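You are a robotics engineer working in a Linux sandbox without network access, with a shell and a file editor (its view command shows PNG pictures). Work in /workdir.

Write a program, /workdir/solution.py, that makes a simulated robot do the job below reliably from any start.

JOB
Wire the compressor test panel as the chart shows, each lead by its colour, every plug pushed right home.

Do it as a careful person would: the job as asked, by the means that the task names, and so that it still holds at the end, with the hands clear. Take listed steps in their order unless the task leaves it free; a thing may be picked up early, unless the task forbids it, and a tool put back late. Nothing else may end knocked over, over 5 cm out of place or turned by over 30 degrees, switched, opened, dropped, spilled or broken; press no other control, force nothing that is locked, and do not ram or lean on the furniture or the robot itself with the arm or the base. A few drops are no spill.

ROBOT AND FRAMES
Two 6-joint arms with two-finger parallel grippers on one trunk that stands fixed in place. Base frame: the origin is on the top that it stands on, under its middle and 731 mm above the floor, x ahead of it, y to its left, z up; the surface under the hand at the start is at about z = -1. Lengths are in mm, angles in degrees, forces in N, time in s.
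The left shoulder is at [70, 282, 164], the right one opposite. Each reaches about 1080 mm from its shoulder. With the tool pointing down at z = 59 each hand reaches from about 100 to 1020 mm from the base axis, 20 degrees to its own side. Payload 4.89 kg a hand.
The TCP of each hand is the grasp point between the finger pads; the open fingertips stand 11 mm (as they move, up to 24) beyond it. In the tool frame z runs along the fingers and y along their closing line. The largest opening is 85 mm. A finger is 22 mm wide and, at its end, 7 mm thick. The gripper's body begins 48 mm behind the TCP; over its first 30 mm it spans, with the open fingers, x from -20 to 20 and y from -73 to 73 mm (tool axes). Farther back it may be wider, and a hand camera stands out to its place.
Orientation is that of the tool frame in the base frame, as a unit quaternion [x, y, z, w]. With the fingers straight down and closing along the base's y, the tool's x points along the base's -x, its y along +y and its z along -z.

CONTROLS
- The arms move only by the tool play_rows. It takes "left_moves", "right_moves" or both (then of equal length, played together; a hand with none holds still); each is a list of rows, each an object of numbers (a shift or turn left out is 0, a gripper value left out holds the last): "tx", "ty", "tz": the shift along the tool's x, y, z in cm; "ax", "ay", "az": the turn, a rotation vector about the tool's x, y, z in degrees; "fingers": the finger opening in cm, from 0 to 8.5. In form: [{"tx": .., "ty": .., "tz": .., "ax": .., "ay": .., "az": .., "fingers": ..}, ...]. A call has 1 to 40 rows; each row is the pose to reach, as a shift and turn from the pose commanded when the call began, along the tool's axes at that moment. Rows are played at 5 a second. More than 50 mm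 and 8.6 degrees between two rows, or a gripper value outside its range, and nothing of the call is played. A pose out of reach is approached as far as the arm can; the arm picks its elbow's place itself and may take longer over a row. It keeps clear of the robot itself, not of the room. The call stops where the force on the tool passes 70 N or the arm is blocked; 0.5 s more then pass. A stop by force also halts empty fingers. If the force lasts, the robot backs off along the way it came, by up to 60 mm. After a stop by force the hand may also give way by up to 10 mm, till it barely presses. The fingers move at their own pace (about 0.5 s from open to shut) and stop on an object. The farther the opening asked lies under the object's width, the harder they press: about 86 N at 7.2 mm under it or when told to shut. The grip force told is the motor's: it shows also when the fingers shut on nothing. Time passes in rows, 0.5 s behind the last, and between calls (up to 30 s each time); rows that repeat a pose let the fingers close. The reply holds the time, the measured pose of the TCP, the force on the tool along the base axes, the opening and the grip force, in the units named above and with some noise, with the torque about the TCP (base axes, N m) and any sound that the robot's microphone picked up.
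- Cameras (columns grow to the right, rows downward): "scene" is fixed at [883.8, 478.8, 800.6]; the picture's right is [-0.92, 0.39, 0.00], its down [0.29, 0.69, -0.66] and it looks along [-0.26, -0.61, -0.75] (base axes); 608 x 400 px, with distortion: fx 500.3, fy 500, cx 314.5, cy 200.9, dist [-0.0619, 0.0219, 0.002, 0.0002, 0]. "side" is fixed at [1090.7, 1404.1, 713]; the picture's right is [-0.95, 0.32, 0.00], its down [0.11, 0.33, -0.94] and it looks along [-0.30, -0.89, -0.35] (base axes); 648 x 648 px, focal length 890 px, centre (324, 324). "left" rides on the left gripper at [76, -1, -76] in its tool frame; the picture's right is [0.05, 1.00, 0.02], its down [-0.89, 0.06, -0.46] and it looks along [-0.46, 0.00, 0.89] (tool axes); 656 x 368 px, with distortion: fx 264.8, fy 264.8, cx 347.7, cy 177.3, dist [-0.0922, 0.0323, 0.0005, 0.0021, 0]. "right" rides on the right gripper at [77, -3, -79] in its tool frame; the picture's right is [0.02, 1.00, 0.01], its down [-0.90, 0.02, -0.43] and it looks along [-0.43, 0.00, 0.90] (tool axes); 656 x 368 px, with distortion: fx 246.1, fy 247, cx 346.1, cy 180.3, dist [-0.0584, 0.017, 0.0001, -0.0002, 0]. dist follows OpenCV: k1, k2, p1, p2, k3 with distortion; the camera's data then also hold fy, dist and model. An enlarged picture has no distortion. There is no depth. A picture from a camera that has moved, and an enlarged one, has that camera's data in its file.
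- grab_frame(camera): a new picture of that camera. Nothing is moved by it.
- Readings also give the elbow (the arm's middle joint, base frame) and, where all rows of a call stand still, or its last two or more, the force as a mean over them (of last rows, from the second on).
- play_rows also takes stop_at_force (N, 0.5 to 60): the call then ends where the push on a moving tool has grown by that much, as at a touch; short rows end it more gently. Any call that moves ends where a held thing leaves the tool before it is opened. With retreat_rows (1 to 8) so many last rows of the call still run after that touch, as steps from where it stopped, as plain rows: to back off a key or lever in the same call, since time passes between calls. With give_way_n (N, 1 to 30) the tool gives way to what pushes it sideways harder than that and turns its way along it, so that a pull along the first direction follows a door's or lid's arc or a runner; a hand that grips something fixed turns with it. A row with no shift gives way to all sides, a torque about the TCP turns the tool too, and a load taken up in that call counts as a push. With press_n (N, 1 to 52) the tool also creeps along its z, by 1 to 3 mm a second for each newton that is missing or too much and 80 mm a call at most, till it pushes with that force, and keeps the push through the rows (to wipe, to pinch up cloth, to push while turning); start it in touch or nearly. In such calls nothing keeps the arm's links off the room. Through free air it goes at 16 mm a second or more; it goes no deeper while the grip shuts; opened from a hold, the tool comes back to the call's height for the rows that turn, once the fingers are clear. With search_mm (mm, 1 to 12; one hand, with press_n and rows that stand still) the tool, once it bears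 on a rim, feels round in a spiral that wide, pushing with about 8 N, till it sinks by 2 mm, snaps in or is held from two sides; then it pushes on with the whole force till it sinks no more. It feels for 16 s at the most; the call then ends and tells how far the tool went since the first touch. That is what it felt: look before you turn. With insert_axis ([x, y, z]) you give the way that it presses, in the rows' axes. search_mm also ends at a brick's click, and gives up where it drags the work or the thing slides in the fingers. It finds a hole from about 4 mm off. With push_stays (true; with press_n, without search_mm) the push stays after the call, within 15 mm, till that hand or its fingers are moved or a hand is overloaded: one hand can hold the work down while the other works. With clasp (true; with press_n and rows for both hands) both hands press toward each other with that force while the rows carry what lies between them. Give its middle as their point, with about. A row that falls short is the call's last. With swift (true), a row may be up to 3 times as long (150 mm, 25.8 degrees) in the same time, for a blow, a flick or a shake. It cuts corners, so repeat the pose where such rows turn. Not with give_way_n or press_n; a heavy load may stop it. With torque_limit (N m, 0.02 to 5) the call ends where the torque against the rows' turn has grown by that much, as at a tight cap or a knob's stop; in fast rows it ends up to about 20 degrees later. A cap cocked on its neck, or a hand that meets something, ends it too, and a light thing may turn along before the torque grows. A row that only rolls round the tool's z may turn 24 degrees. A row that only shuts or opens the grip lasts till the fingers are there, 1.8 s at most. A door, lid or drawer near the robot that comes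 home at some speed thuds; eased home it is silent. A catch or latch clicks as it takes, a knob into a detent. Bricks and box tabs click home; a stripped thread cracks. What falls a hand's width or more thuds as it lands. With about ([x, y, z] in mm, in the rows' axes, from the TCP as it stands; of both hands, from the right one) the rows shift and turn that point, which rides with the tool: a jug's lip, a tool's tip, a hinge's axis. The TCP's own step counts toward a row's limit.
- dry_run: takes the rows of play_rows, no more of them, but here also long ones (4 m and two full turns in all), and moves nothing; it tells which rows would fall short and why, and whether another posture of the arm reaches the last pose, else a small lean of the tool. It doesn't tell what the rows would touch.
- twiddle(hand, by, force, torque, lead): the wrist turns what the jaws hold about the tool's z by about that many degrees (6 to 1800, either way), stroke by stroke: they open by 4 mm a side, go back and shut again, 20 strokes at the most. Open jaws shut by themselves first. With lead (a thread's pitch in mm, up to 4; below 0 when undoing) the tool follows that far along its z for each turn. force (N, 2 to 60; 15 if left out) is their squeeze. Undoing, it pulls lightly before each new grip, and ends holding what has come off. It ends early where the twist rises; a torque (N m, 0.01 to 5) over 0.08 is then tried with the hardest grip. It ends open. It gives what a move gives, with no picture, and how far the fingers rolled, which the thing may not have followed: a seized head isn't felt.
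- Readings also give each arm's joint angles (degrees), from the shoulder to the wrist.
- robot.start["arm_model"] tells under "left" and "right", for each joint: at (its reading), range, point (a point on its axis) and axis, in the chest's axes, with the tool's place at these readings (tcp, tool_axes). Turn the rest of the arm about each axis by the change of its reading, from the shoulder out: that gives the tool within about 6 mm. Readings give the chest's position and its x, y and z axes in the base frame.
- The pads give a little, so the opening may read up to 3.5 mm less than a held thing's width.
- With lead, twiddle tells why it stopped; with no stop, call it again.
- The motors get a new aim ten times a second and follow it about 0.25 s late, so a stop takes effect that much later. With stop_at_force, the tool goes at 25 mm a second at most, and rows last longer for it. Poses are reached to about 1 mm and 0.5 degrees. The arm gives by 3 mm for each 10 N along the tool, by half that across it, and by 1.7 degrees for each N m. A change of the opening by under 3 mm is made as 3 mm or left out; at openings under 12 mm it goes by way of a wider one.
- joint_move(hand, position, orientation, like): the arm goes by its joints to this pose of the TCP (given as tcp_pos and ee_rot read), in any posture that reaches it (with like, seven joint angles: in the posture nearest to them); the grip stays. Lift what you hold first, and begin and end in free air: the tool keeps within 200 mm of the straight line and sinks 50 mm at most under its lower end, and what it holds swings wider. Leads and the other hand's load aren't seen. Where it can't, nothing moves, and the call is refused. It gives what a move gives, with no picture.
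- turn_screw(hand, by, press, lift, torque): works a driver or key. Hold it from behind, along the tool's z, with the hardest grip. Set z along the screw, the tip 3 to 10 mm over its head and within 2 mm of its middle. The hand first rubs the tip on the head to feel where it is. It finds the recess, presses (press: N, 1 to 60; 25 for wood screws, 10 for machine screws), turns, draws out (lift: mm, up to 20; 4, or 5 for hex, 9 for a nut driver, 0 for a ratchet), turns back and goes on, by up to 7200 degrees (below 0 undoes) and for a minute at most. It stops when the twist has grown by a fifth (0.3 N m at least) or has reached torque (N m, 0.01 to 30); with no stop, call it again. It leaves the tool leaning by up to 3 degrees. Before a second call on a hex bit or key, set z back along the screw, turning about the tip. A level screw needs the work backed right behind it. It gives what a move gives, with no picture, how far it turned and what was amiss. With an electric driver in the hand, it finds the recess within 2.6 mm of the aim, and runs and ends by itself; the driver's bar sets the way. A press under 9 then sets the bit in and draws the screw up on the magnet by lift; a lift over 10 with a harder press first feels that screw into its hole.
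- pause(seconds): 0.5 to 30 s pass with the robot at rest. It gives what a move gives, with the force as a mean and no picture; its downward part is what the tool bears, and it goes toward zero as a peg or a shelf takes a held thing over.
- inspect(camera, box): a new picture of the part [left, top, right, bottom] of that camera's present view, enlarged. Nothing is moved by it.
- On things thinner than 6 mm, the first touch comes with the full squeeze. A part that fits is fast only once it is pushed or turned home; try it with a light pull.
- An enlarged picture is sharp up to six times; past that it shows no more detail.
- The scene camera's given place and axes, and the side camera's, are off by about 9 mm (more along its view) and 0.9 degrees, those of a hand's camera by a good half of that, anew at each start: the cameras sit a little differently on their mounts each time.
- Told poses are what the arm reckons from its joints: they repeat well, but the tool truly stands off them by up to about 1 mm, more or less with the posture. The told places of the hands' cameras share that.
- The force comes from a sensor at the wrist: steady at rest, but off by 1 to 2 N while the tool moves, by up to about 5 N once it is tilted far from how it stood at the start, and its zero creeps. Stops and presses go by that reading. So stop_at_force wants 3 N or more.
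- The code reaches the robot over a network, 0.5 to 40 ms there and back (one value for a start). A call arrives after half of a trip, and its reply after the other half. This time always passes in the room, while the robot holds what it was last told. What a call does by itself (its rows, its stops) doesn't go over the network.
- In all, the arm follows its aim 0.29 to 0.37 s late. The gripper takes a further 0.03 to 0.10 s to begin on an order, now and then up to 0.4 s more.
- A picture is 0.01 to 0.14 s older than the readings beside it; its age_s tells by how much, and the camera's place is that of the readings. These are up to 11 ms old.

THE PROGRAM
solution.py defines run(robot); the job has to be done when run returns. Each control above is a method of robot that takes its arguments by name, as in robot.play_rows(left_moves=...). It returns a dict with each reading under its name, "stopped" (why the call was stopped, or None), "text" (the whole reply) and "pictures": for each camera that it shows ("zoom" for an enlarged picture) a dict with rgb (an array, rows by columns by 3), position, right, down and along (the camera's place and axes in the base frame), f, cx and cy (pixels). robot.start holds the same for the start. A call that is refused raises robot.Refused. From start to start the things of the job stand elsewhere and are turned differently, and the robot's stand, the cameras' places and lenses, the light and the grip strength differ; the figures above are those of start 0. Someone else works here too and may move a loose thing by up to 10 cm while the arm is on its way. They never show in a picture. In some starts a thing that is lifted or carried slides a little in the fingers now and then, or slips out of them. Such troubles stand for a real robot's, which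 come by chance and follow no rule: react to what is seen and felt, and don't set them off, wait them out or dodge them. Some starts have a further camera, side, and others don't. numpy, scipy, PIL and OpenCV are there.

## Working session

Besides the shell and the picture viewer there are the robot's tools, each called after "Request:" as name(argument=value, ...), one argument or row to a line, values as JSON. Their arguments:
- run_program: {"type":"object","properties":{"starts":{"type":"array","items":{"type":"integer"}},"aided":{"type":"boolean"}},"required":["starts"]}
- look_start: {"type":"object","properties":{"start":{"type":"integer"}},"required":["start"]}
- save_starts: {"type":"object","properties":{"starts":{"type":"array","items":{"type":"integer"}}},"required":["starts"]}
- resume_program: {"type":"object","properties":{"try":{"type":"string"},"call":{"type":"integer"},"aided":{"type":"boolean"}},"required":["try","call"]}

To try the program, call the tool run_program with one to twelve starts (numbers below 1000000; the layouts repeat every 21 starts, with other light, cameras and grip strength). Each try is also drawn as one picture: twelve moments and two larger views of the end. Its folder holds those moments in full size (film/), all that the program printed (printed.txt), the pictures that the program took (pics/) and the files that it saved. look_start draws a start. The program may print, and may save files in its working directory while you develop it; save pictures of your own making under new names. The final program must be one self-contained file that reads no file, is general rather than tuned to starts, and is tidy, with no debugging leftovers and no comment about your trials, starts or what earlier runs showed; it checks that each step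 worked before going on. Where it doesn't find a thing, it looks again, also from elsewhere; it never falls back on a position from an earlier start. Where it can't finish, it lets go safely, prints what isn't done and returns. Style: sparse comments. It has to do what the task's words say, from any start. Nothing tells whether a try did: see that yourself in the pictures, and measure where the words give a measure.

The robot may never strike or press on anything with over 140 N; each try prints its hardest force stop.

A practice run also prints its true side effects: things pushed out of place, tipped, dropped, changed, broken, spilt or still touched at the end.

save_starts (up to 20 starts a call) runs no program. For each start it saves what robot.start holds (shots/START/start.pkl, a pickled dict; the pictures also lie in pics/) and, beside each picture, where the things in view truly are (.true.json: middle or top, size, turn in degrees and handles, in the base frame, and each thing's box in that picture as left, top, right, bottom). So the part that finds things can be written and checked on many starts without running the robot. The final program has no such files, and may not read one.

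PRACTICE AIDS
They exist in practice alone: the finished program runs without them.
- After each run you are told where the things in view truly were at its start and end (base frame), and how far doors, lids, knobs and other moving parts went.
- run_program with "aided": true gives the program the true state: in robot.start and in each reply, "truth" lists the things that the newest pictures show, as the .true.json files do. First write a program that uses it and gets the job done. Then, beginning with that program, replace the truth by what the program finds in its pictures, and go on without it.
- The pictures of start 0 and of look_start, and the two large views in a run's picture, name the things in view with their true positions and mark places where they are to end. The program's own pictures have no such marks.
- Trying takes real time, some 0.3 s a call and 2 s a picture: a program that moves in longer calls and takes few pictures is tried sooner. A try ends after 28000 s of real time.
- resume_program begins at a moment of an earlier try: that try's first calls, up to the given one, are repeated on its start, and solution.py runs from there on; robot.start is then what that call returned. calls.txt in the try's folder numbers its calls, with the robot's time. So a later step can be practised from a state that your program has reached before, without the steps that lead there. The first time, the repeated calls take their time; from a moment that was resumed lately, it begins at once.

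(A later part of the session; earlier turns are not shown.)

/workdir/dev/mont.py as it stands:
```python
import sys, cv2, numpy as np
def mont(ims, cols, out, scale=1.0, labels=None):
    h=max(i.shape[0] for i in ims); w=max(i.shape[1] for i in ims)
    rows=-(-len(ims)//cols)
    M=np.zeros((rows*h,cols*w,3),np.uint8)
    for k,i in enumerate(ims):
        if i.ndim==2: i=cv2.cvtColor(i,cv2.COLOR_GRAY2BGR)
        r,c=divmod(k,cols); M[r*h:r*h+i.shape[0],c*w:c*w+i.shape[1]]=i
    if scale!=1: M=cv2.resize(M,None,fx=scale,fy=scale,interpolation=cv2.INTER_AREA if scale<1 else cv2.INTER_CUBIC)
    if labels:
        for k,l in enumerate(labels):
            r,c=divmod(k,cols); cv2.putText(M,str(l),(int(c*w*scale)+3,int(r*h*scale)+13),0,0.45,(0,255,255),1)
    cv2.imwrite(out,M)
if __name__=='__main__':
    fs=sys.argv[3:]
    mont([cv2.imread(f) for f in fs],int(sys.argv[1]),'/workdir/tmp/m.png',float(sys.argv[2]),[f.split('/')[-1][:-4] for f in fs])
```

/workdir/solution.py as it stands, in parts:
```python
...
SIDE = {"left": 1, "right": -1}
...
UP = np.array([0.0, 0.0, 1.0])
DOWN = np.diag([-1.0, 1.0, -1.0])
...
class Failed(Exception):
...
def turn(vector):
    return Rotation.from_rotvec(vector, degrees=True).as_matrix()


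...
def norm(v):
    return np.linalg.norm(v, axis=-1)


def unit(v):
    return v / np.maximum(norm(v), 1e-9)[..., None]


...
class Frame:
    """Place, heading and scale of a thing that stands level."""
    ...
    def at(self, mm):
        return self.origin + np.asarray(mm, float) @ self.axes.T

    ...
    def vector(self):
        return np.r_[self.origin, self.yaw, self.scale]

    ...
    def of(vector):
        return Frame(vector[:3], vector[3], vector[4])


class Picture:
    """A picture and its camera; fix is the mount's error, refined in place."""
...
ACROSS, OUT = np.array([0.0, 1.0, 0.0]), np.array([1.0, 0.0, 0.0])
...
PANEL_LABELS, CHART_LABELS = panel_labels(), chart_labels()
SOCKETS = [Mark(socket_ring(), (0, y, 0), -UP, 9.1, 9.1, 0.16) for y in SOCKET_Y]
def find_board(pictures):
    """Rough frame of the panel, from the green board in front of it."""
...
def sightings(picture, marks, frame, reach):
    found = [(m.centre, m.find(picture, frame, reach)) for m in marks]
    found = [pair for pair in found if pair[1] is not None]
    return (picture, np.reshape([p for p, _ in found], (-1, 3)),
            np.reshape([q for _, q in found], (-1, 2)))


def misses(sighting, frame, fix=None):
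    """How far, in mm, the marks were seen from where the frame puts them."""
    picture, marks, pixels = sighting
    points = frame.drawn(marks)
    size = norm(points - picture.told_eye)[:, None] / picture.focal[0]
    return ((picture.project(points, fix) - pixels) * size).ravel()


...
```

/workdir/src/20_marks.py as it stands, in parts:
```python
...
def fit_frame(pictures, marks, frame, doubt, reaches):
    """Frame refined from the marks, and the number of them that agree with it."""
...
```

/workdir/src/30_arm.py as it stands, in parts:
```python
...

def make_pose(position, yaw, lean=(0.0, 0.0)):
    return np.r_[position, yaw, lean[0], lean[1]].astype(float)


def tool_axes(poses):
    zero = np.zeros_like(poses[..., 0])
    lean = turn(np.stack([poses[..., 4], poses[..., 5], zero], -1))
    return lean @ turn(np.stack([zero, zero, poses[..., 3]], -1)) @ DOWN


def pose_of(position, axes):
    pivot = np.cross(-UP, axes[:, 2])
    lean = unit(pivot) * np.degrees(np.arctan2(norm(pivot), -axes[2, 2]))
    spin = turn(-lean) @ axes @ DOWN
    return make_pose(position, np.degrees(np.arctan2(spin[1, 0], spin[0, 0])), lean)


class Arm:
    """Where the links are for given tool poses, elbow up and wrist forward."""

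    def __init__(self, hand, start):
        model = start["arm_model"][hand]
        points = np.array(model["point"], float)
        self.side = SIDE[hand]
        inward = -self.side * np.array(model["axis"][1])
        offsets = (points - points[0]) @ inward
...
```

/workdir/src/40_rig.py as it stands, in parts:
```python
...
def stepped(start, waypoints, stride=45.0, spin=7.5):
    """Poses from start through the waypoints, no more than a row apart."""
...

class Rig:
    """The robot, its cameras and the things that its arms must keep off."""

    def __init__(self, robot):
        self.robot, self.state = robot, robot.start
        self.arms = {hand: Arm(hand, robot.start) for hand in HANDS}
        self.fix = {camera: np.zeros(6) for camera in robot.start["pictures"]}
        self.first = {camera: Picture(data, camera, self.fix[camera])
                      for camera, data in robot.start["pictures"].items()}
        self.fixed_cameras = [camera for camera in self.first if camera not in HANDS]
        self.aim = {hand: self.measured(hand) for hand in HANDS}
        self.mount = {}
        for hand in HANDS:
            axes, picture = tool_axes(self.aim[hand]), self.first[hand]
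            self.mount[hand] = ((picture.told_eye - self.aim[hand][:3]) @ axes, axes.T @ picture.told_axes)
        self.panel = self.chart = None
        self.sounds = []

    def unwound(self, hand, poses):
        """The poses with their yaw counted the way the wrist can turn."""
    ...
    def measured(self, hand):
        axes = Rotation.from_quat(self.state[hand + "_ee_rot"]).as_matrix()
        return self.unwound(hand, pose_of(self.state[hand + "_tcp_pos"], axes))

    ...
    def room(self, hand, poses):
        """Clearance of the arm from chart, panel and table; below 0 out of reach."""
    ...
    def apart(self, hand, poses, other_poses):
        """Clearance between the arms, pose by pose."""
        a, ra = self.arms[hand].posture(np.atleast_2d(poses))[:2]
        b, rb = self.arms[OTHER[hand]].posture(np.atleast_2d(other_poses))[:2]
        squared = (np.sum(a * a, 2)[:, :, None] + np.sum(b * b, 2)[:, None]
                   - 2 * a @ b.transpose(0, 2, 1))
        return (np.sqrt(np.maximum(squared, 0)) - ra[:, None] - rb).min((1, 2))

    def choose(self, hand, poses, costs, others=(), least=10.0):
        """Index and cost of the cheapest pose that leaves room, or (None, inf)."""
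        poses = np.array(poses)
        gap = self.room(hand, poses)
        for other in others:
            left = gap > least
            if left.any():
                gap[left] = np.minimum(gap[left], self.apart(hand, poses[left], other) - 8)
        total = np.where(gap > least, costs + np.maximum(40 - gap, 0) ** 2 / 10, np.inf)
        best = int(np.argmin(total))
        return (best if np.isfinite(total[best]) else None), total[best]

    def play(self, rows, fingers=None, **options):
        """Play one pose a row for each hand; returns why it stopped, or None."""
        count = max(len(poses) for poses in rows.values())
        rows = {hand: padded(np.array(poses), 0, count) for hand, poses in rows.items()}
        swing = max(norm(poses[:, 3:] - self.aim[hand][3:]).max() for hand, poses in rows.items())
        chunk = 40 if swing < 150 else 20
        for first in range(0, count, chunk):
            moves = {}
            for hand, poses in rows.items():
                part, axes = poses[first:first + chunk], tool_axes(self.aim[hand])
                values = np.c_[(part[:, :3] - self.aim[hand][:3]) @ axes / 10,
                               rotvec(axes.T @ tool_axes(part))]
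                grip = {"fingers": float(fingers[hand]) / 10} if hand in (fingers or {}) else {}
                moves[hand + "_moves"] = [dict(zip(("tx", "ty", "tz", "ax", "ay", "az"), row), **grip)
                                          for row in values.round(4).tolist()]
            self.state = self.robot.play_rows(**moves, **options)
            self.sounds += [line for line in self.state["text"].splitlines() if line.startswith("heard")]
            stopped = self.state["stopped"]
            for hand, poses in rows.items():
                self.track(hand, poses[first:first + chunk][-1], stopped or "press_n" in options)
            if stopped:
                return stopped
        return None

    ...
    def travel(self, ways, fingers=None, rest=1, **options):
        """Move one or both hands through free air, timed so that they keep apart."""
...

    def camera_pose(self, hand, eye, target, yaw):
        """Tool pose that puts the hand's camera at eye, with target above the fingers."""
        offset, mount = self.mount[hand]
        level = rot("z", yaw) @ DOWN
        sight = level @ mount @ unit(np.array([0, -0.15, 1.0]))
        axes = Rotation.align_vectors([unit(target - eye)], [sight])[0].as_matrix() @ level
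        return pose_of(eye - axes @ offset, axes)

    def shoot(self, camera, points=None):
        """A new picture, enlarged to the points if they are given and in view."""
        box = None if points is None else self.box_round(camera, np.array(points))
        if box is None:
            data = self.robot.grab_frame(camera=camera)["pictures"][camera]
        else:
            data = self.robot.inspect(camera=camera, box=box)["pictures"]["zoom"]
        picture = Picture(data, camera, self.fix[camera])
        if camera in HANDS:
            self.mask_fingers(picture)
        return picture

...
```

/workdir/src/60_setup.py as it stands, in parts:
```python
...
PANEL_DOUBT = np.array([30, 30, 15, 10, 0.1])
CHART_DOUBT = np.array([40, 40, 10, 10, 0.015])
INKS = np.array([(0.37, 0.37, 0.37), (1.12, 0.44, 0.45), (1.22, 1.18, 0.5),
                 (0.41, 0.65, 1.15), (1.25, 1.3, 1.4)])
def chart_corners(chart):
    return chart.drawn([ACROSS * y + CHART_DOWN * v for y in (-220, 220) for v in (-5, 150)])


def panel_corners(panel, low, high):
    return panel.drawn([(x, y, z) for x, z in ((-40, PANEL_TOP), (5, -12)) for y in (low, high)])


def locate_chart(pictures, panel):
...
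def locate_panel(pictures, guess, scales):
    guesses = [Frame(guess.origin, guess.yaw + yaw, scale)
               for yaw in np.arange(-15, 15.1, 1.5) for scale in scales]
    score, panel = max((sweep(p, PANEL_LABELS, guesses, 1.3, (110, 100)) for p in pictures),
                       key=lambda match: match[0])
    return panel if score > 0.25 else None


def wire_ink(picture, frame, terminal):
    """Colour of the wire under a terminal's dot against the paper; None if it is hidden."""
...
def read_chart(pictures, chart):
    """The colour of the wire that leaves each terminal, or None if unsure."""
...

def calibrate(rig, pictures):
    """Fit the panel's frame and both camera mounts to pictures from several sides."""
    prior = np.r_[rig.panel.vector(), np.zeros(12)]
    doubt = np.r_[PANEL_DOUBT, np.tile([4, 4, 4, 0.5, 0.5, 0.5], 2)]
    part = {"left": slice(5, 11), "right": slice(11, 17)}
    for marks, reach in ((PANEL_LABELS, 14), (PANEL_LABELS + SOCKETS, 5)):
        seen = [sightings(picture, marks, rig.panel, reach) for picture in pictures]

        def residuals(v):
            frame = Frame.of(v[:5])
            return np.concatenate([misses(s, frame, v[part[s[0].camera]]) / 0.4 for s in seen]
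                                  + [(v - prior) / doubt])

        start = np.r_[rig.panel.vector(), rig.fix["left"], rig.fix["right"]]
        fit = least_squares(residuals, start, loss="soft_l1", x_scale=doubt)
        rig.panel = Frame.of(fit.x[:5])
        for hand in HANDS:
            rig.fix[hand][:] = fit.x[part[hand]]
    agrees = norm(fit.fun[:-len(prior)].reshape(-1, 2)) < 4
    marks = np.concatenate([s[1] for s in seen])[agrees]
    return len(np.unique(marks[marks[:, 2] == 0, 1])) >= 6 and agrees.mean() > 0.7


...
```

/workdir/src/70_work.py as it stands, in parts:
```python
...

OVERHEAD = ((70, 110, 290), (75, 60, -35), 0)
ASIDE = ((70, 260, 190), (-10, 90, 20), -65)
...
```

```bash
cd /workdir && python - <<'E'
s=open('src/60_setup.py').read()
a=s.index('def calibrate')
s=s[:a]+'''def calibrate(rig, panel_views, chart_views):
    """Fit the panel, the chart and the cameras' mounts to pictures from several sides."""
    cameras = list(rig.fix)
    prior = np.r_[rig.panel.vector(), rig.chart.vector(), np.zeros(6 * len(cameras))]
    doubt = np.concatenate([PANEL_DOUBT, CHART_DOUBT]
                           + [MOUNT_DOUBT * (1 if camera in HANDS else 2) for camera in cameras])
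    for marks, reach in ((PANEL_LABELS, 14), (PANEL_LABELS + SOCKETS, 5)):
        seen = [(0, sightings(p, marks, rig.panel, reach * (1 if p.camera in HANDS else 2)))
                for p in panel_views]
        seen += [(1, sightings(p, CHART_LABELS, rig.chart, 2.5 * reach)) for p in chart_views]

        def residuals(v):
            frames, fix = (Frame.of(v[:5]), Frame.of(v[5:10])), dict(zip(cameras, v[10:].reshape(-1, 6)))
            return np.concatenate([misses(s, frames[k], fix[s[0].camera]) / (0.4, 1.2)[k] for k, s in seen]
                                  + [(v - prior) / doubt])

        start = np.concatenate([rig.panel.vector(), rig.chart.vector(), *rig.fix.values()])
        fit = least_squares(residuals, start, loss="soft_l1", x_scale=doubt, max_nfev=40)
        rig.panel, rig.chart = Frame.of(fit.x[:5]), Frame.of(fit.x[5:10])
        for camera, fix in zip(cameras, fit.x[10:].reshape(-1, 6)):
            rig.fix[camera][:] = fix
    errors = {hand: np.concatenate([misses(s, rig.panel) for k, s in seen if not k and s[0].camera == hand])
              for hand in HANDS}
    return all(np.sum(norm(e.reshape(-1, 2)) < 1.5) >= max(12, 0.35 * len(e)) for e in errors.values())


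def take_posts(rig, post, fingers=None):
    """Bring both cameras near (eye, target, yaw), given in the panel's frame for the left one."""
    chosen = {}
    eye, target, yaw = post
    shifts = np.array(list(itertools.product((0, -40, -80, -130, -180, 50), (0, -40, 40, 90, -90),
                                             (0, 50, 100), (0, 25, -25))))
    for hand in ("right", "left"):
        mirror = np.array([1, SIDE[hand], 1])
        poses = rig.camera_poses(hand, rig.panel.at((eye + shifts[:, :3]) * mirror),
                                 rig.panel.at((target + shifts[:, :3] * ACROSS / 2) * mirror),
                                 rig.panel.yaw + SIDE[hand] * (yaw + shifts[:, 3]))
        best, _ = rig.choose(hand, poses, norm(shifts * [0.2, 0.2, 0.2, 1.5]), chosen.values(), -10, 30)
        if best is None:
            raise Failed(f"no place to look from for the {hand} hand")
        chosen[hand] = poses[best]
    rig.travel({hand: [pose] for hand, pose in chosen.items()}, fingers, rest=2)


def draw_back(rig):
    """Lift both hands toward their shoulders, which tips the arms away from the work."""
    rows = {}
    for hand in HANDS:
        pose = rig.aim[hand]
        out = pose[:2] - rig.arms[hand].base[:2]
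        rise = max(380 - pose[2], 50)
        back = unit(out) * np.clip(norm(out) - 420, 0, 150)
        rows[hand] = stepped(pose, [pose + np.r_[-back * 0.4, rise * 0.8, 0, 0, 0],
                                    pose + np.r_[-back, rise, 0, 0, 0]])
    rig.play(rows)


def first_bearings(rig):
    """Rough places of the panel and the chart, from the fixed cameras; returns the chart's pictures."""
    pictures = [rig.first["scene"]]
    for last_try in (False, True):
        rig.panel = find_board(pictures)
        if rig.panel:
            guess = Frame(rig.panel.at([-270, 0, 215]), rig.panel.yaw, 1.5)
            views = [rig.shoot(camera, chart_corners(guess)) for camera in rig.fixed_cameras]
            rig.chart = locate_chart(views, rig.panel)
            if rig.chart:
                return views
        if last_try:
            raise Failed("the panel and its chart were not found")
        draw_back(rig)
        pictures = [rig.shoot(camera) for camera in rig.first]


def get_bearings(rig):
    """Find the panel and the chart exactly, calibrate the cameras and read the chart."""
    chart_views = first_bearings(rig)
    log('rough', rig.panel.vector(), rig.chart.vector())  #D
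    for posts in ((OVERHEAD, ASIDE, FACING), (OVERHEAD, ASIDE, FACING, READING)):
        panel_views = []
        for post in posts:
            take_posts(rig, post, dict.fromkeys(HANDS, 0))
            if post is OVERHEAD:
                rig.panel = locate_panel([rig.shoot(hand) for hand in HANDS], rig.panel,
                                         np.arange(1.0, 1.36, 0.025)) or rig.panel
            panel_views += [rig.shoot(hand, panel_corners(rig.panel, *SIDE[hand] * np.array(span)))
                            for hand in HANDS for span in ((15, 175), (-100, 40))]
        panel_views.append(rig.shoot("scene", panel_corners(rig.panel, -200, 200)))
        fresh = [rig.shoot(camera, chart_corners(rig.chart)) for camera in ("scene", *HANDS)]
        rig.chart = locate_chart(fresh, rig.panel) or rig.chart
        dump('setup', cal=panel_views, cp=chart_views + fresh, panel=rig.panel.vector(), chart=rig.chart.vector())  #D
        calibrated = calibrate(rig, panel_views, fresh)
        wiring = read_chart(chart_views + fresh, rig.chart)
        log('cal', calibrated, rig.panel.vector(), rig.chart.vector(), wiring)  #D
        if calibrated and wiring:
            return wiring
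    raise Failed("the chart could not be read" if calibrated else "the panel could not be measured")
'''
s=s.replace('''CHART_DOUBT = np.array([40, 40, 10, 10, 0.015])
''','''CHART_DOUBT = np.array([40, 40, 15, 10, 0.015])
MOUNT_DOUBT = np.array([4, 4, 4, 0.5, 0.5, 0.5])
OVERHEAD = ((70, 110, 290), (75, 60, -35), 0)
ASIDE = ((70, 260, 190), (-10, 90, 20), -65)
FACING = ((170, 170, 170), (-50, 70, 50), -155)
READING = ((110, 150, 250), (-240, 40, 130), -160)
''')
open('src/60_setup.py','w').write(s)
s=open('src/70_work.py').read()
a=s.index('OVERHEAD'); b=s.index('NOSE,')
open('src/70_work.py','w').write(s[:a]+s[b:])
s=open('src/40_rig.py').read()
a=s.index('    def choose'); b=s.index('    def play')
s=s[:a]+'''    def choose(self, hand, poses, costs, others=(), least=6.0, least_apart=12.0):
        """Index and cost of the cheapest pose that leaves room, or (None, inf)."""
        poses = np.array(poses)
        total = costs + crowding(self.room(hand, poses), least)
        for other in others:
            left = np.isfinite(total)
            if left.any():
                total[left] += crowding(self.apart(hand, poses[left], other), least_apart)
        best = int(np.argmin(total))
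        return (best if np.isfinite(total[best]) else None), total[best]

'''+s[b:]
s=s.replace('''class Rig:''','''def crowding(gap, least):
    return np.where(gap > least, np.maximum(40 - gap, 0) ** 2 / 10, np.inf)


class Rig:''')
a=s.index('    def camera_pose'); b=s.index('    def shoot')
s=s[:a]+'''    def camera_poses(self, hand, eyes, targets, yaws):
        """Tool poses that put the hand's camera at eyes, with targets seen above the fingers."""
        offset, mount = self.mount[hand]
        level = turn(np.outer(yaws, UP)) @ DOWN
        sight, wanted = level @ mount @ unit(np.array([0, -0.15, 1.0])), unit(targets - eyes)
        angles = np.degrees(np.arccos(np.clip(np.sum(sight * wanted, 1), -1, 1)))
        axes = turn(unit(np.cross(sight, wanted)) * angles[:, None]) @ level
        return pose_of(eyes - axes @ offset, axes)

'''+s[b:]
open('src/40_rig.py','w').write(s)
s=open('src/30_arm.py').read()
a=s.index('def make_pose'); b=s.index('def tool_axes')
s=s[:a]+s[b:]
a=s.index('def pose_of'); b=s.index('class Arm')
s=s[:a]+'''def pose_of(position, axes):
    pivot = np.cross(-UP, axes[..., 2])
    lean = unit(pivot) * np.degrees(np.arctan2(norm(pivot), -axes[..., 2, 2]))[..., None]
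    spin = turn(-lean) @ axes @ DOWN
    yaw = np.degrees(np.arctan2(spin[..., 1, :1], spin[..., 0, :1]))
    return np.concatenate([position, yaw, lean[..., :2]], -1)


'''+s[b:]
open('src/30_arm.py','w').write(s)
E
cat > src/05_debug.txt <<'E'
import pickle, time
_T0 = time.time(); _RIG = [None]; _N = [0]
np.set_printoptions(suppress=True, precision=2, linewidth=200)
def log(*a):
    with open('log.txt', 'a') as f:
        print(_RIG[0] and _RIG[0].state['time'], round(time.time() - _T0), *[round(float(x), 2) if isinstance(x, (float, np.floating)) else x for x in a], file=f)
def _pk(p):
    if isinstance(p, Picture):
        return dict({k: v for k, v in vars(p).items() if k in ('camera', 'fix', 'told_eye', 'told_axes', 'focal', 'centre', 'dist', 'size', 'truth', 'tool')}, PIC=1, rgb=cv2.imencode('.png', p.rgb.astype(np.uint8), [cv2.IMWRITE_PNG_COMPRESSION, 1])[1], usable=cv2.imencode('.png', p.usable)[1])
    if isinstance(p, (list, tuple)): return [_pk(x) for x in p]
    if isinstance(p, Plug): return dict(vars(p))
    return p
def dump(name, **k):
    _N[0] += 1; r = _RIG[0]
    k = {a: _pk(b) for a, b in k.items()}
    k.setdefault('panel', r.panel.vector()); k.setdefault('chart', r.chart.vector()); k['aim'] = dict(r.aim); k['time'] = r.state['time']; k['measured'] = {h: r.measured(h) for h in HANDS}
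    pickle.dump(k, open('d%03d_%s.pkl' % (_N[0], name), 'wb'))
E
python - <<'E'
def sub(f,a,b):
    s=open(f).read(); assert s.count(a)==1,(f,a,s.count(a)); open(f,'w').write(s.replace(a,b))
sub('/workdir/src/40_rig.py','''        self.sounds = []
''','''        self.sounds = []
        _RIG[0] = self  #D
''')
sub('/workdir/src/40_rig.py','''        if box is None:
            data = self.robot.grab_frame(camera=camera)["pictures"][camera]
        else:
            data = self.robot.inspect(camera=camera, box=box)["pictures"]["zoom"]
        picture = Picture(data, camera, self.fix[camera])
''','''        reply = self.robot.inspect(camera=camera, box=box) if box else self.robot.grab_frame(camera=camera)
        picture = Picture(reply["pictures"]["zoom" if box else camera], camera, self.fix[camera])
        picture.truth = reply.get('truth')  #D
''')
E
cat > build.sh <<'E'
#!/bin/bash
# build.sh dev [extra files] | final
cd /workdir
if [ "$1" = final ]; then cat src/[1-9]*.py | grep -v '#D$' > solution.py
else shift; cat src/[1-9]*.py src/05_debug.txt "$@" > solution.py; fi
python -c "import ast;ast.parse(open('solution.py').read())" && wc -l solution.py
E
chmod +x build.sh
cat > dev/main_survey.py <<'E'
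def run(robot):
    rig = Rig(robot)
    wires = get_bearings(rig)
    log(rig.aim, [rig.room(h, rig.aim[h]) for h in HANDS])
    take_posts(rig, OVERHEAD)
    sur = [rig.shoot(h, rig.panel.at([(x, SIDE[h] * y, -35) for x in (-5, 190) for y in ys])) for h in HANDS for ys in ((-40, 310), (-280, 60))]
    dump('survey', views=sur)
    log(rig.aim, [rig.room(h, rig.aim[h]) for h in HANDS])
    print(wires == ['black', 'red', 'yellow', 'black', 'red', 'blue', 'yellow', 'blue', 'white', 'white'])
E
cat > dev/lib.py <<'E'
import glob,pickle,json,sys,time,os
sys.path.insert(0,'/workdir/dev')
from mont import mont
for _f in sorted(glob.glob('/workdir/src/[1-9]*.py')): exec(compile(open(_f).read(),_f,'exec'))
np.set_printoptions(suppress=True,linewidth=200,precision=2)
_RIG=[None]; VERBOSE=[False]
def log(*a):
    if VERBOSE[0]: print(*a)
def dump(*a,**k): pass
def unpk(d):
    if isinstance(d,list): return [unpk(x) for x in d]
    if not (isinstance(d,dict) and 'PIC' in d): return d
    p=Picture.__new__(Picture); p.__dict__.update(d); p.rgb=cv2.imdecode(d['rgb'],1).astype(np.float32); p.usable=cv2.imdecode(d['usable'],0); return p
def load(f):
    return {k:unpk(v) for k,v in pickle.load(open(f,'rb')).items()}
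def load_png(f,cam='side'):
    d=json.load(open(f[:-4]+'.json')); d['rgb']=cv2.imread(f)[...,::-1]; return Picture(d,cam,np.zeros(6))
def bgr(p): return np.clip(getattr(p,'rgb',p),0,255).astype(np.uint8)[...,::-1].copy()
E
./build.sh dev dev/main_survey.py
```

```text
862 solution.py
```

Request:
run_program(
  starts=[12,13,14,15,18,8],
  aided=true,
)

```text
start 12: the program ran to its end; ended at 20 s after 29 calls; force stops 0; side effects: none; picture: runs/010_start12/film.png
truly, at the start (base frame, mm): black test lead middle [642.0, -139.0, 8.0]; black bullet plug middle [535.0, -139.0, 11.0], turned 93.0 degrees; black bullet plug middle [568.0, -84.0, 11.0], turned 76.0 degrees; red test lead middle [542.0, -417.0, 8.0]; red bullet plug middle [480.0, -371.0, 11.0], turned 47.0 degrees; red bullet plug middle [448.0, -380.0, 11.0], turned 37.0 degrees; yellow test lead middle [599.0, -52.0, 8.0]; yellow bullet plug middle [498.0, -7.0, 11.0], turned 62.0 degrees; yellow bullet plug middle [534.0, -5.0, 11.0], turned 71.0 degrees; blue test lead middle [582.0, -291.0, 8.0]; blue bullet plug middle [487.0, -277.0, 11.0], turned 89.0 degrees; blue bullet plug middle [494.0, -256.0, 11.0], turned 84.0 degrees; white test lead middle [617.0, -231.0, 8.0]; white bullet plug middle [500.0, -228.0, 11.0], turned 86.0 degrees; white bullet plug middle [569.0, -154.0, 11.0], turned 79.0 degrees; wiring chart middle [215.0, -94.0, 126.0], turned 78.0 degrees
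truly, at the end (base frame, mm): black test lead middle [642.0, -139.0, 8.0]; black bullet plug middle [535.0, -139.0, 11.0], turned 93.0 degrees; black bullet plug middle [568.0, -84.0, 11.0], turned 76.0 degrees; red test lead middle [542.0, -417.0, 8.0]; red bullet plug middle [480.0, -371.0, 11.0], turned 47.0 degrees; red bullet plug middle [448.0, -380.0, 11.0], turned 37.0 degrees; yellow test lead middle [599.0, -52.0, 8.0]; yellow bullet plug middle [498.0, -7.0, 11.0], turned 62.0 degrees; yellow bullet plug middle [534.0, -5.0, 11.0], turned 71.0 degrees; blue test lead middle [582.0, -291.0, 8.0]; blue bullet plug middle [487.0, -277.0, 11.0], turned 89.0 degrees; blue bullet plug middle [494.0, -256.0, 11.0], turned 84.0 degrees; white test lead middle [617.0, -231.0, 8.0]; white bullet plug middle [500.0, -228.0, 11.0], turned 86.0 degrees; white bullet plug middle [569.0, -154.0, 11.0], turned 79.0 degrees; compressor test panel middle [407.0, -173.0, 39.0], turned 84.0 degrees
True

start 13: the program ran to its end; ended at 21 s after 29 calls; force stops 0; side effects: none; picture: runs/010_start13/film.png
truly, at the start (base frame, mm): black test lead middle [611.0, -90.0, 10.0]; black bullet plug middle [517.0, -97.0, 13.0], turned 68.0 degrees; black bullet plug middle [527.0, -44.0, 13.0], turned 115.0 degrees; red test lead middle [546.0, -347.0, 10.0]; red bullet plug middle [443.0, -342.0, 13.0], turned 75.0 degrees; red bullet plug middle [461.0, -323.0, 13.0], turned 87.0 degrees; yellow test lead middle [598.0, -29.0, 11.0]; yellow bullet plug middle [485.0, -6.0, 13.0], turned 89.0 degrees; yellow bullet plug middle [543.0, 21.0, 13.0], turned 70.0 degrees; blue test lead middle [563.0, -247.0, 10.0]; blue bullet plug middle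 [464.0, -250.0, 13.0], turned 76.0 degrees; blue bullet plug middle [472.0, -229.0, 13.0], turned 87.0 degrees; white test lead middle [557.0, -175.0, 10.0]; white bullet plug middle [459.0, -141.0, 13.0], turned 50.0 degrees; white bullet plug middle [484.0, -135.0, 13.0], turned 83.0 degrees; compressor test panel middle [385.0, -146.0, 40.0], turned 83.0 degrees
truly, at the end (base frame, mm): black test lead middle [611.0, -90.0, 10.0]; black bullet plug middle [517.0, -97.0, 13.0], turned 68.0 degrees; black bullet plug middle [527.0, -44.0, 13.0], turned 115.0 degrees; red test lead middle [546.0, -347.0, 10.0]; red bullet plug middle [443.0, -342.0, 13.0], turned 75.0 degrees; red bullet plug middle [461.0, -323.0, 13.0], turned 87.0 degrees; yellow test lead middle [598.0, -29.0, 11.0]; yellow bullet plug middle [485.0, -6.0, 13.0], turned 89.0 degrees; yellow bullet plug middle [543.0, 21.0, 13.0], turned 70.0 degrees; blue test lead middle [563.0, -247.0, 10.0]; blue bullet plug middle [464.0, -250.0, 13.0], turned 76.0 degrees; blue bullet plug middle [472.0, -229.0, 13.0], turned 87.0 degrees; white test lead middle [557.0, -175.0, 10.0]; white bullet plug middle [459.0, -141.0, 13.0], turned 50.0 degrees; white bullet plug middle [484.0, -135.0, 13.0], turned 83.0 degrees; compressor test panel middle [385.0, -146.0, 40.0], turned 83.0 degrees
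True

start 14: the program ran to its end; ended at 28 s after 29 calls; force stops 0; side effects: none; picture: runs/010_start14/film.png
truly, at the start (base frame, mm): black test lead middle [667.0, 99.0, 11.0]; black bullet plug middle [563.0, 112.0, 15.0], turned 55.0 degrees; black bullet plug middle [592.0, 154.0, 15.0], turned 64.0 degrees; red test lead middle [617.0, -122.0, 11.0]; red bullet plug middle [570.0, -175.0, 15.0], turned 97.0 degrees; red bullet plug middle [489.0, -130.0, 15.0], turned 118.0 degrees; yellow test lead middle [647.0, 196.0, 11.0]; yellow bullet plug middle [520.0, 192.0, 15.0], turned 89.0 degrees; yellow bullet plug middle [598.0, 242.0, 15.0], turned 103.0 degrees; blue test lead middle [634.0, -45.0, 11.0]; blue bullet plug middle [574.0, -71.0, 15.0], turned 80.0 degrees; blue bullet plug middle [519.0, -62.0, 15.0], turned 129.0 degrees; white test lead middle [620.0, 37.0, 11.0]; white bullet plug middle [557.0, 35.0, 15.0], turned 42.0 degrees; white bullet plug middle [509.0, 91.0, 15.0], turned 66.0 degrees; blue shirt middle [326.0, -434.0, 43.0], its own corners (two of the hem, then the upper outer ends) [[326.0, -338.0, 5.0], [344.0, -445.0, 2.0], [201.0, -343.0, 13.0], [392.0, -368.0, 2.0]], the middle of its top edge [282.0, -541.0, 5.0], 12% lying open
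truly, at the end (base frame, mm): black test lead middle [667.0, 99.0, 11.0]; black bullet plug middle [563.0, 112.0, 15.0], turned 55.0 degrees; black bullet plug middle [592.0, 154.0, 15.0], turned 64.0 degrees; red test lead middle [617.0, -122.0, 11.0]; red bullet plug middle [570.0, -175.0, 15.0], turned 97.0 degrees; red bullet plug middle [489.0, -130.0, 15.0], turned 118.0 degrees; yellow test lead middle [647.0, 196.0, 11.0]; yellow bullet plug middle [520.0, 192.0, 15.0], turned 89.0 degrees; yellow bullet plug middle [598.0, 242.0, 15.0], turned 103.0 degrees; blue test lead middle [634.0, -45.0, 11.0]; blue bullet plug middle [574.0, -71.0, 15.0], turned 80.0 degrees; blue bullet plug middle [519.0, -62.0, 15.0], turned 129.0 degrees; white test lead middle [620.0, 37.0, 11.0]; white bullet plug middle [557.0, 35.0, 15.0], turned 42.0 degrees; white bullet plug middle [509.0, 91.0, 15.0], turned 66.0 degrees; wiring job board middle [549.0, 32.0, 3.0], turned 86.0 degrees
True

start 15: the program crashed; ended at 33 s after 50 calls; force stops 0; side effects: none; picture: runs/010_start15/film.png
truly, at the start (base frame, mm): black test lead middle [611.0, -134.0, 7.0]; black bullet plug middle [516.0, -136.0, 11.0], turned 63.0 degrees; black bullet plug middle [535.0, -59.0, 11.0], turned 32.0 degrees; red test lead middle [556.0, -390.0, 7.0]; red bullet plug middle [487.0, -403.0, 11.0], turned 49.0 degrees; red bullet plug middle [448.0, -329.0, 11.0], turned 61.0 degrees; yellow test lead middle [582.0, -70.0, 8.0]; yellow bullet plug middle [487.0, -37.0, 11.0], turned 45.0 degrees; yellow bullet plug middle [513.0, -2.0, 11.0], turned 83.0 degrees; blue test lead middle [607.0, -257.0, 9.0]; blue bullet plug middle [530.0, -283.0,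 11.0], turned 73.0 degrees; blue bullet plug middle [502.0, -261.0, 11.0], turned 118.0 degrees; white test lead middle [568.0, -186.0, 8.0]; white bullet plug middle [470.0, -193.0, 11.0], turned 59.0 degrees; white bullet plug middle [483.0, -117.0, 11.0], turned 85.0 degrees; compressor test panel middle [398.0, -175.0, 42.0], turned 81.0 degrees
truly, at the end (base frame, mm): black test lead middle [611.0, -134.0, 7.0]; black bullet plug middle [516.0, -136.0, 11.0], turned 63.0 degrees; black bullet plug middle [535.0, -59.0, 11.0], turned 32.0 degrees; red test lead middle [556.0, -390.0, 7.0]; red bullet plug middle [487.0, -403.0, 11.0], turned 49.0 degrees; red bullet plug middle [448.0, -329.0, 11.0], turned 61.0 degrees; yellow test lead middle [582.0, -70.0, 8.0]; yellow bullet plug middle [487.0, -37.0, 11.0], turned 45.0 degrees; yellow bullet plug middle [513.0, -2.0, 11.0], turned 83.0 degrees; blue test lead middle [607.0, -257.0, 9.0]; blue bullet plug middle [530.0, -283.0, 11.0], turned 73.0 degrees; blue bullet plug middle [502.0, -261.0, 11.0], turned 118.0 degrees; white test lead middle [568.0, -186.0, 8.0]; white bullet plug middle [470.0, -193.0, 11.0], turned 59.0 degrees; white bullet plug middle [483.0, -117.0, 11.0], turned 85.0 degrees; wiring chart middle [212.0, -103.0, 125.0], turned 77.0 degrees
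Traceback (most recent call last):
  File "solution.py", line 856, in run
    wires = get_bearings(rig)
  File "solution.py", line 782, in get_bearings
    raise Failed("the chart could not be read" if calibrated else "the panel could not be measured")
<run_path>.Failed: the chart could not be read

start 18: the program ran to its end; ended at 21 s after 29 calls; force stops 0; side effects: none; picture: runs/010_start18/film.png
truly, at the start (base frame, mm): black test lead middle [368.0, 171.0, 7.0]; black bullet plug middle [281.0, 104.0, 10.0], turned 129.0 degrees; black bullet plug middle [275.0, 178.0, 10.0], turned 100.0 degrees; red test lead middle [529.0, -50.0, 8.0]; red bullet plug middle [450.0, -66.0, 10.0], turned 95.0 degrees; red bullet plug middle [466.0, -136.0, 10.0], turned 134.0 degrees; yellow test lead middle [247.0, 272.0, 8.0]; yellow bullet plug middle [223.0, 170.0, 11.0], turned -170.0 degrees; yellow bullet plug middle [232.0, 197.0, 10.0], turned -168.0 degrees; blue test lead middle [497.0, -49.0, 10.0]; blue bullet plug middle [398.0, -85.0, 10.0], turned 90.0 degrees; blue bullet plug middle [408.0, -45.0, 10.0], turned 110.0 degrees; white test lead middle [428.0, 97.0, 7.0]; white bullet plug middle [332.0, 44.0, 10.0], turned 128.0 degrees; white bullet plug middle [343.0, 99.0, 10.0], turned 115.0 degrees; wiring job board middle [329.0, 46.0, -2.0], turned 132.0 degrees
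truly, at the end (base frame, mm): black test lead middle [368.0, 171.0, 7.0]; black bullet plug middle [281.0, 104.0, 10.0], turned 129.0 degrees; black bullet plug middle [275.0, 178.0, 10.0], turned 100.0 degrees; red test lead middle [529.0, -50.0, 8.0]; red bullet plug middle [450.0, -66.0, 10.0], turned 95.0 degrees; red bullet plug middle [466.0, -136.0, 10.0], turned 134.0 degrees; yellow test lead middle [247.0, 272.0, 8.0]; yellow bullet plug middle [223.0, 170.0, 11.0], turned -170.0 degrees; yellow bullet plug middle [232.0, 197.0, 10.0], turned -168.0 degrees; blue test lead middle [497.0, -49.0, 10.0]; blue bullet plug middle [398.0, -85.0, 10.0], turned 90.0 degrees; blue bullet plug middle [408.0, -45.0, 10.0], turned 110.0 degrees; white test lead middle [428.0, 97.0, 7.0]; white bullet plug middle [332.0, 44.0, 10.0], turned 128.0 degrees; white bullet plug middle [343.0, 99.0, 10.0], turned 115.0 degrees; wiring job board middle [329.0, 46.0, -2.0], turned 132.0 degrees
True

start 8: the program ran to its end; ended at 21 s after 29 calls; force stops 0; side effects: none; picture: runs/010_start8/film.png
truly, at the start (base frame, mm): black test lead middle [427.0, 139.0, 14.0]; black bullet plug middle [366.0, 62.0, 17.0], turned 102.0 degrees; black bullet plug middle [328.0, 121.0, 17.0], turned 106.0 degrees; red test lead middle [576.0, -99.0, 14.0]; red bullet plug middle [488.0, -150.0, 17.0], turned 115.0 degrees; red bullet plug middle [491.0, -124.0, 17.0], turned 128.0 degrees; yellow test lead middle [339.0, 185.0, 16.0]; yellow bullet plug middle [246.0, 187.0, 17.0], turned 104.0 degrees; yellow bullet plug middle [258.0, 142.0, 17.0], turned 123.0 degrees; blue test lead middle [537.0, 2.0, 14.0]; blue bullet plug middle [489.0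, -60.0, 17.0], turned 121.0 degrees; blue bullet plug middle [453.0, -69.0, 17.0], turned 134.0 degrees; white test lead middle [475.0, 87.0, 17.0]; white bullet plug middle [418.0, 30.0, 17.0], turned 118.0 degrees; white bullet plug middle [425.0, -2.0, 18.0], turned 149.0 degrees; blue shirt middle [559.0, -477.0, 48.0], its own corners (two of the hem, then the upper outer ends) [[493.0, -411.0, 9.0], [581.0, -473.0, 5.0], [409.0, -499.0, 16.0], [561.0, -386.0, 5.0]], the middle of its top edge [606.0, -582.0, 9.0], 12% lying open
truly, at the end (base frame, mm): black test lead middle [427.0, 139.0, 14.0]; black bullet plug middle [366.0, 62.0, 17.0], turned 102.0 degrees; black bullet plug middle [328.0, 121.0, 17.0], turned 106.0 degrees; red test lead middle [576.0, -99.0, 14.0]; red bullet plug middle [488.0, -150.0, 17.0], turned 115.0 degrees; red bullet plug middle [491.0, -124.0, 17.0], turned 128.0 degrees; yellow test lead middle [339.0, 185.0, 16.0]; yellow bullet plug middle [246.0, 187.0, 17.0], turned 104.0 degrees; yellow bullet plug middle [258.0, 142.0, 17.0], turned 123.0 degrees; blue test lead middle [537.0, 2.0, 14.0]; blue bullet plug middle [489.0, -60.0, 17.0], turned 121.0 degrees; blue bullet plug middle [453.0, -69.0, 17.0], turned 134.0 degrees; white test lead middle [475.0, 87.0, 17.0]; white bullet plug middle [418.0, 30.0, 17.0], turned 118.0 degrees; white bullet plug middle [425.0, -2.0, 18.0], turned 149.0 degrees; wiring job board middle [396.0, 15.0, 6.0], turned 130.0 degrees
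True
```

```bash
cd /workdir; for d in $(ls -d runs/*/ | tail -6); do echo $d; cut -c1-250 $d/log.txt; done
```

```text
runs/010_start12/
0.0 2 rough [ 438.99 -159.5    48.     -6.      1.17] [180.33 -89.2  278.64 -10.25   0.99]
12.2 29 cal True [ 445.46 -177.26   44.4    -6.15    1.15] [165.38 -83.54 258.53 -11.61   1.01] ['black', 'red', 'yellow', 'black', 'red', 'blue', 'yellow', 'blue', 'white', 'white']
12.2 29 {'left': array([ 525.09,  -57.49,  220.63, -162.51,  -13.79,   45.57]), 'right': array([ 385.59, -245.39,  219.22,  148.2 ,   14.75,   11.77])} [array([87.85]), array([10.48])]
20.1 41 {'left': array([578.08, -96.59, 238.17,  -8.63,  -7.77,  16.13]), 'right': array([ 475.96, -194.16,  265.69,   -4.62,    3.28,   -6.71])} [array([110.28]), array([33.79])]
runs/010_start13/
0.0 2 rough [ 416.38 -145.05   48.     -6.      1.17] [ 150.96 -113.05  263.74   -7.97    1.  ]
13.3 33 cal True [ 422.59 -149.8    45.27   -6.51    1.11] [ 140.49 -120.47  260.32   -8.77    1.01] ['black', 'red', 'yellow', 'black', 'red', 'blue', 'yellow', 'blue', 'white', 'white']
13.3 33 {'left': array([ 503.45,  -39.97,  215.54, -158.75,  -15.3 ,   39.86]), 'right': array([ 372.77, -180.52,  209.02,  149.15,    5.9 ,    8.12])} [array([112.53]), array([33.37])]
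21.3 45 {'left': array([551.71, -64.51, 236.78,  -9.68,  -3.07,  20.4 ]), 'right': array([ 443.37, -170.81,  262.12,   -5.19,    3.1 ,   -1.25])} [array([112.53]), array([31.92])]
runs/010_start14/
0.0 9 rough [464.41  46.93  48.    -3.     1.17] [185.55  48.94 275.23   1.78   0.99]
19.8 42 cal True [475.97  36.49  49.7   -3.92   1.19] [190.33  46.73 262.56   2.56   0.99] ['black', 'red', 'yellow', 'black', 'red', 'blue', 'yellow', 'blue', 'white', 'white']
19.8 42 {'left': array([ 515.28,  154.05,  240.06, -154.22,  -18.  ,   27.45]), 'right': array([541.96, -82.78, 213.35, 150.33,  21.02,  37.4 ])} [array([41.59]), array([89.56])]
27.7 55 {'left': array([602.11, 125.67, 238.85,  -6.62,  -3.55,  17.27]), 'right': array([584.29, -69.36, 242.79,  -0.77,   7.29,  19.31])} [array([36.82]), array([102.21])]
runs/010_start15/
0.0 3 rough [ 440.71 -169.81   48.     -9.      1.17] [188.3  -75.6  266.69 -13.98   0.99]
13.5 46 cal True [ 440.13 -180.63   46.78   -8.39    1.27] [161.29 -91.51 257.26 -12.95   1.01] None
33.3 127 cal True [ 440.1  -180.64   47.07   -8.41    1.27] [162.65 -91.21 257.05 -13.3    1.01] None
runs/010_start18/
0.0 2 rough [274.42 -21.46  48.    42.     1.17] [ 130.85 -223.72  285.86   39.9     1.  ]
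13.1 30 cal True [273.9   -2.79  44.17  41.8    1.18] [ 117.68 -257.17  255.58   41.6     1.01] ['black', 'red', 'yellow', 'black', 'red', 'blue', 'yellow', 'blue', 'white', 'white']
13.1 30 {'left': array([ 247.76,  124.92,  214.31, -112.14,  -41.22,   17.16]), 'right': array([390.16, -32.14, 255.76, 197.88, -15.4 ,  35.63])} [array([115.89]), array([15.31])]
21.3 41 {'left': array([297.17, 149.81, 232.01,  38.91, -17.21,   8.85]), 'right': array([425.9 ,  12.7 , 243.74,  44.13,  -3.71,  15.98])} [array([115.89]), array([32.52])]
runs/010_start8/
0.0 2 rough [347.78 -34.48  48.    39.     1.17] [ 165.83 -243.39  260.61   33.82    0.99]
12.5 28 cal True [337.87 -34.06  49.45  40.17   1.11] [ 152.48 -254.3   263.49   34.39    1.  ] ['black', 'red', 'yellow', 'black', 'red', 'blue', 'yellow', 'blue', 'white', 'white']
12.5 28 {'left': array([ 306.33,  106.98,  220.18, -118.19,  -38.16,   21.17]), 'right': array([436.53, -47.9 , 216.55, 192.75, -13.09,  41.3 ])} [array([108.42]), array([23.32])]
20.8 39 {'left': array([373.55, 115.59, 241.48,  37.06, -19.9 ,   8.36]), 'right': array([499.06, -34.02, 239.1 ,  43.09,  -8.05,  17.28])} [array([108.42]), array([39.42])]
```

```bash
cd /workdir && for d in runs/010_*; do echo $d $(stat -c %y $d/pics/001_zoom.png | cut -c12-19) $(stat -c %y $d/log.txt | cut -c12-19); done; cat > /tmp/t.py <<'E'
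import sys; sys.path.insert(0,'/workdir/dev')
from lib import *
D=load('/workdir/runs/010_start15/d002_setup.pkl'); D1=load('/workdir/runs/010_start15/d001_setup.pkl'); chart=Frame.of(D['chart'])
P=D1['cp']+D['cp'][-3:]
for picture in P:
    frame, agreeing = fit_frame([picture], CHART_LABELS, chart, CHART_DOUBT, (22, 6)); print(picture.camera,frame.vector().round(1),agreeing)
    print(*[wire_ink(picture,frame,k) for k in range(10)])
mont([bgr(p) for p in P],3,'/workdir/tmp/m.png',0.65)
E
python /tmp/t.py
```

```text
runs/010_start12 00:00:00 06:25:06
runs/010_start13 00:00:00 06:26:21
runs/010_start14 00:00:00 06:26:02
runs/010_start15 00:00:00 06:27:34
runs/010_start18 00:00:00 06:25:14
runs/010_start8 00:00:00 06:25:12
scene [187.4 -75.9 266.4 -14.    1. ] 14
[0.35 0.35 0.35] [1.09 0.44 0.52] [1.21 1.19 0.59] [0.34 0.34 0.35] None [0.39 0.66 1.13] [1.29 1.13 0.5 ] [0.37 0.67 1.2 ] [1.37 1.4  1.49] None
side [ 188.6 -121.3  263.3  -11.6    1. ] 7
None None None [0.34 0.35 0.38] None None [1.49 1.24 0.44] [0.35 0.68 1.26] [1.43 1.45 1.53] None
scene [181.1 -78.7 263.3 -13.7   1. ] 8
None None None [0.36 0.36 0.39] [1.03 0.43 0.53] None [1.34 1.26 0.46] [0.35 0.67 1.22] None [1.39 1.42 1.5 ]
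left [164.4 -84.  248.6 -13.6   1. ] 5
[0.36 0.36 0.37] [1.09 0.43 0.51] None None None None None [0.34 0.68 1.23] None [1.41 1.44 1.52]
right [169.1 -90.6 257.7 -13.3   1. ] 0
None None None None None None None None None None
scene [185.  -82.4 267.7 -13.6   1. ] 9
[0.35 0.36 0.38] None [1.14 1.19 0.61] [0.35 0.36 0.39] [0.99 0.44 0.53] [0.38 0.7  1.22] [0.94 0.97 0.64] [0.38 0.71 1.22] [1.08 1.14 1.39] None
left [171.8 -90.4 258.  -13.3   1. ] 17
[0.35 0.36 0.37] [1.13 0.42 0.51] [1.19 1.16 0.58] [0.35 0.36 0.39] [1.08 0.42 0.52] [0.37 0.7  1.21] [1.1  1.1  0.68] [0.35 0.7  1.23] [1.13 1.14 1.37] None
right [167.5 -94.5 259.5 -13.1   1. ] 14
[0.34 0.35 0.38] [1.14 0.41 0.51] [1.24 1.23 0.62] [0.34 0.36 0.39] [1.07 0.44 0.54] [0.37 0.68 1.14] [0.98 0.97 0.6 ] [0.38 0.7  1.19] [1.1  1.11 1.31] None
```

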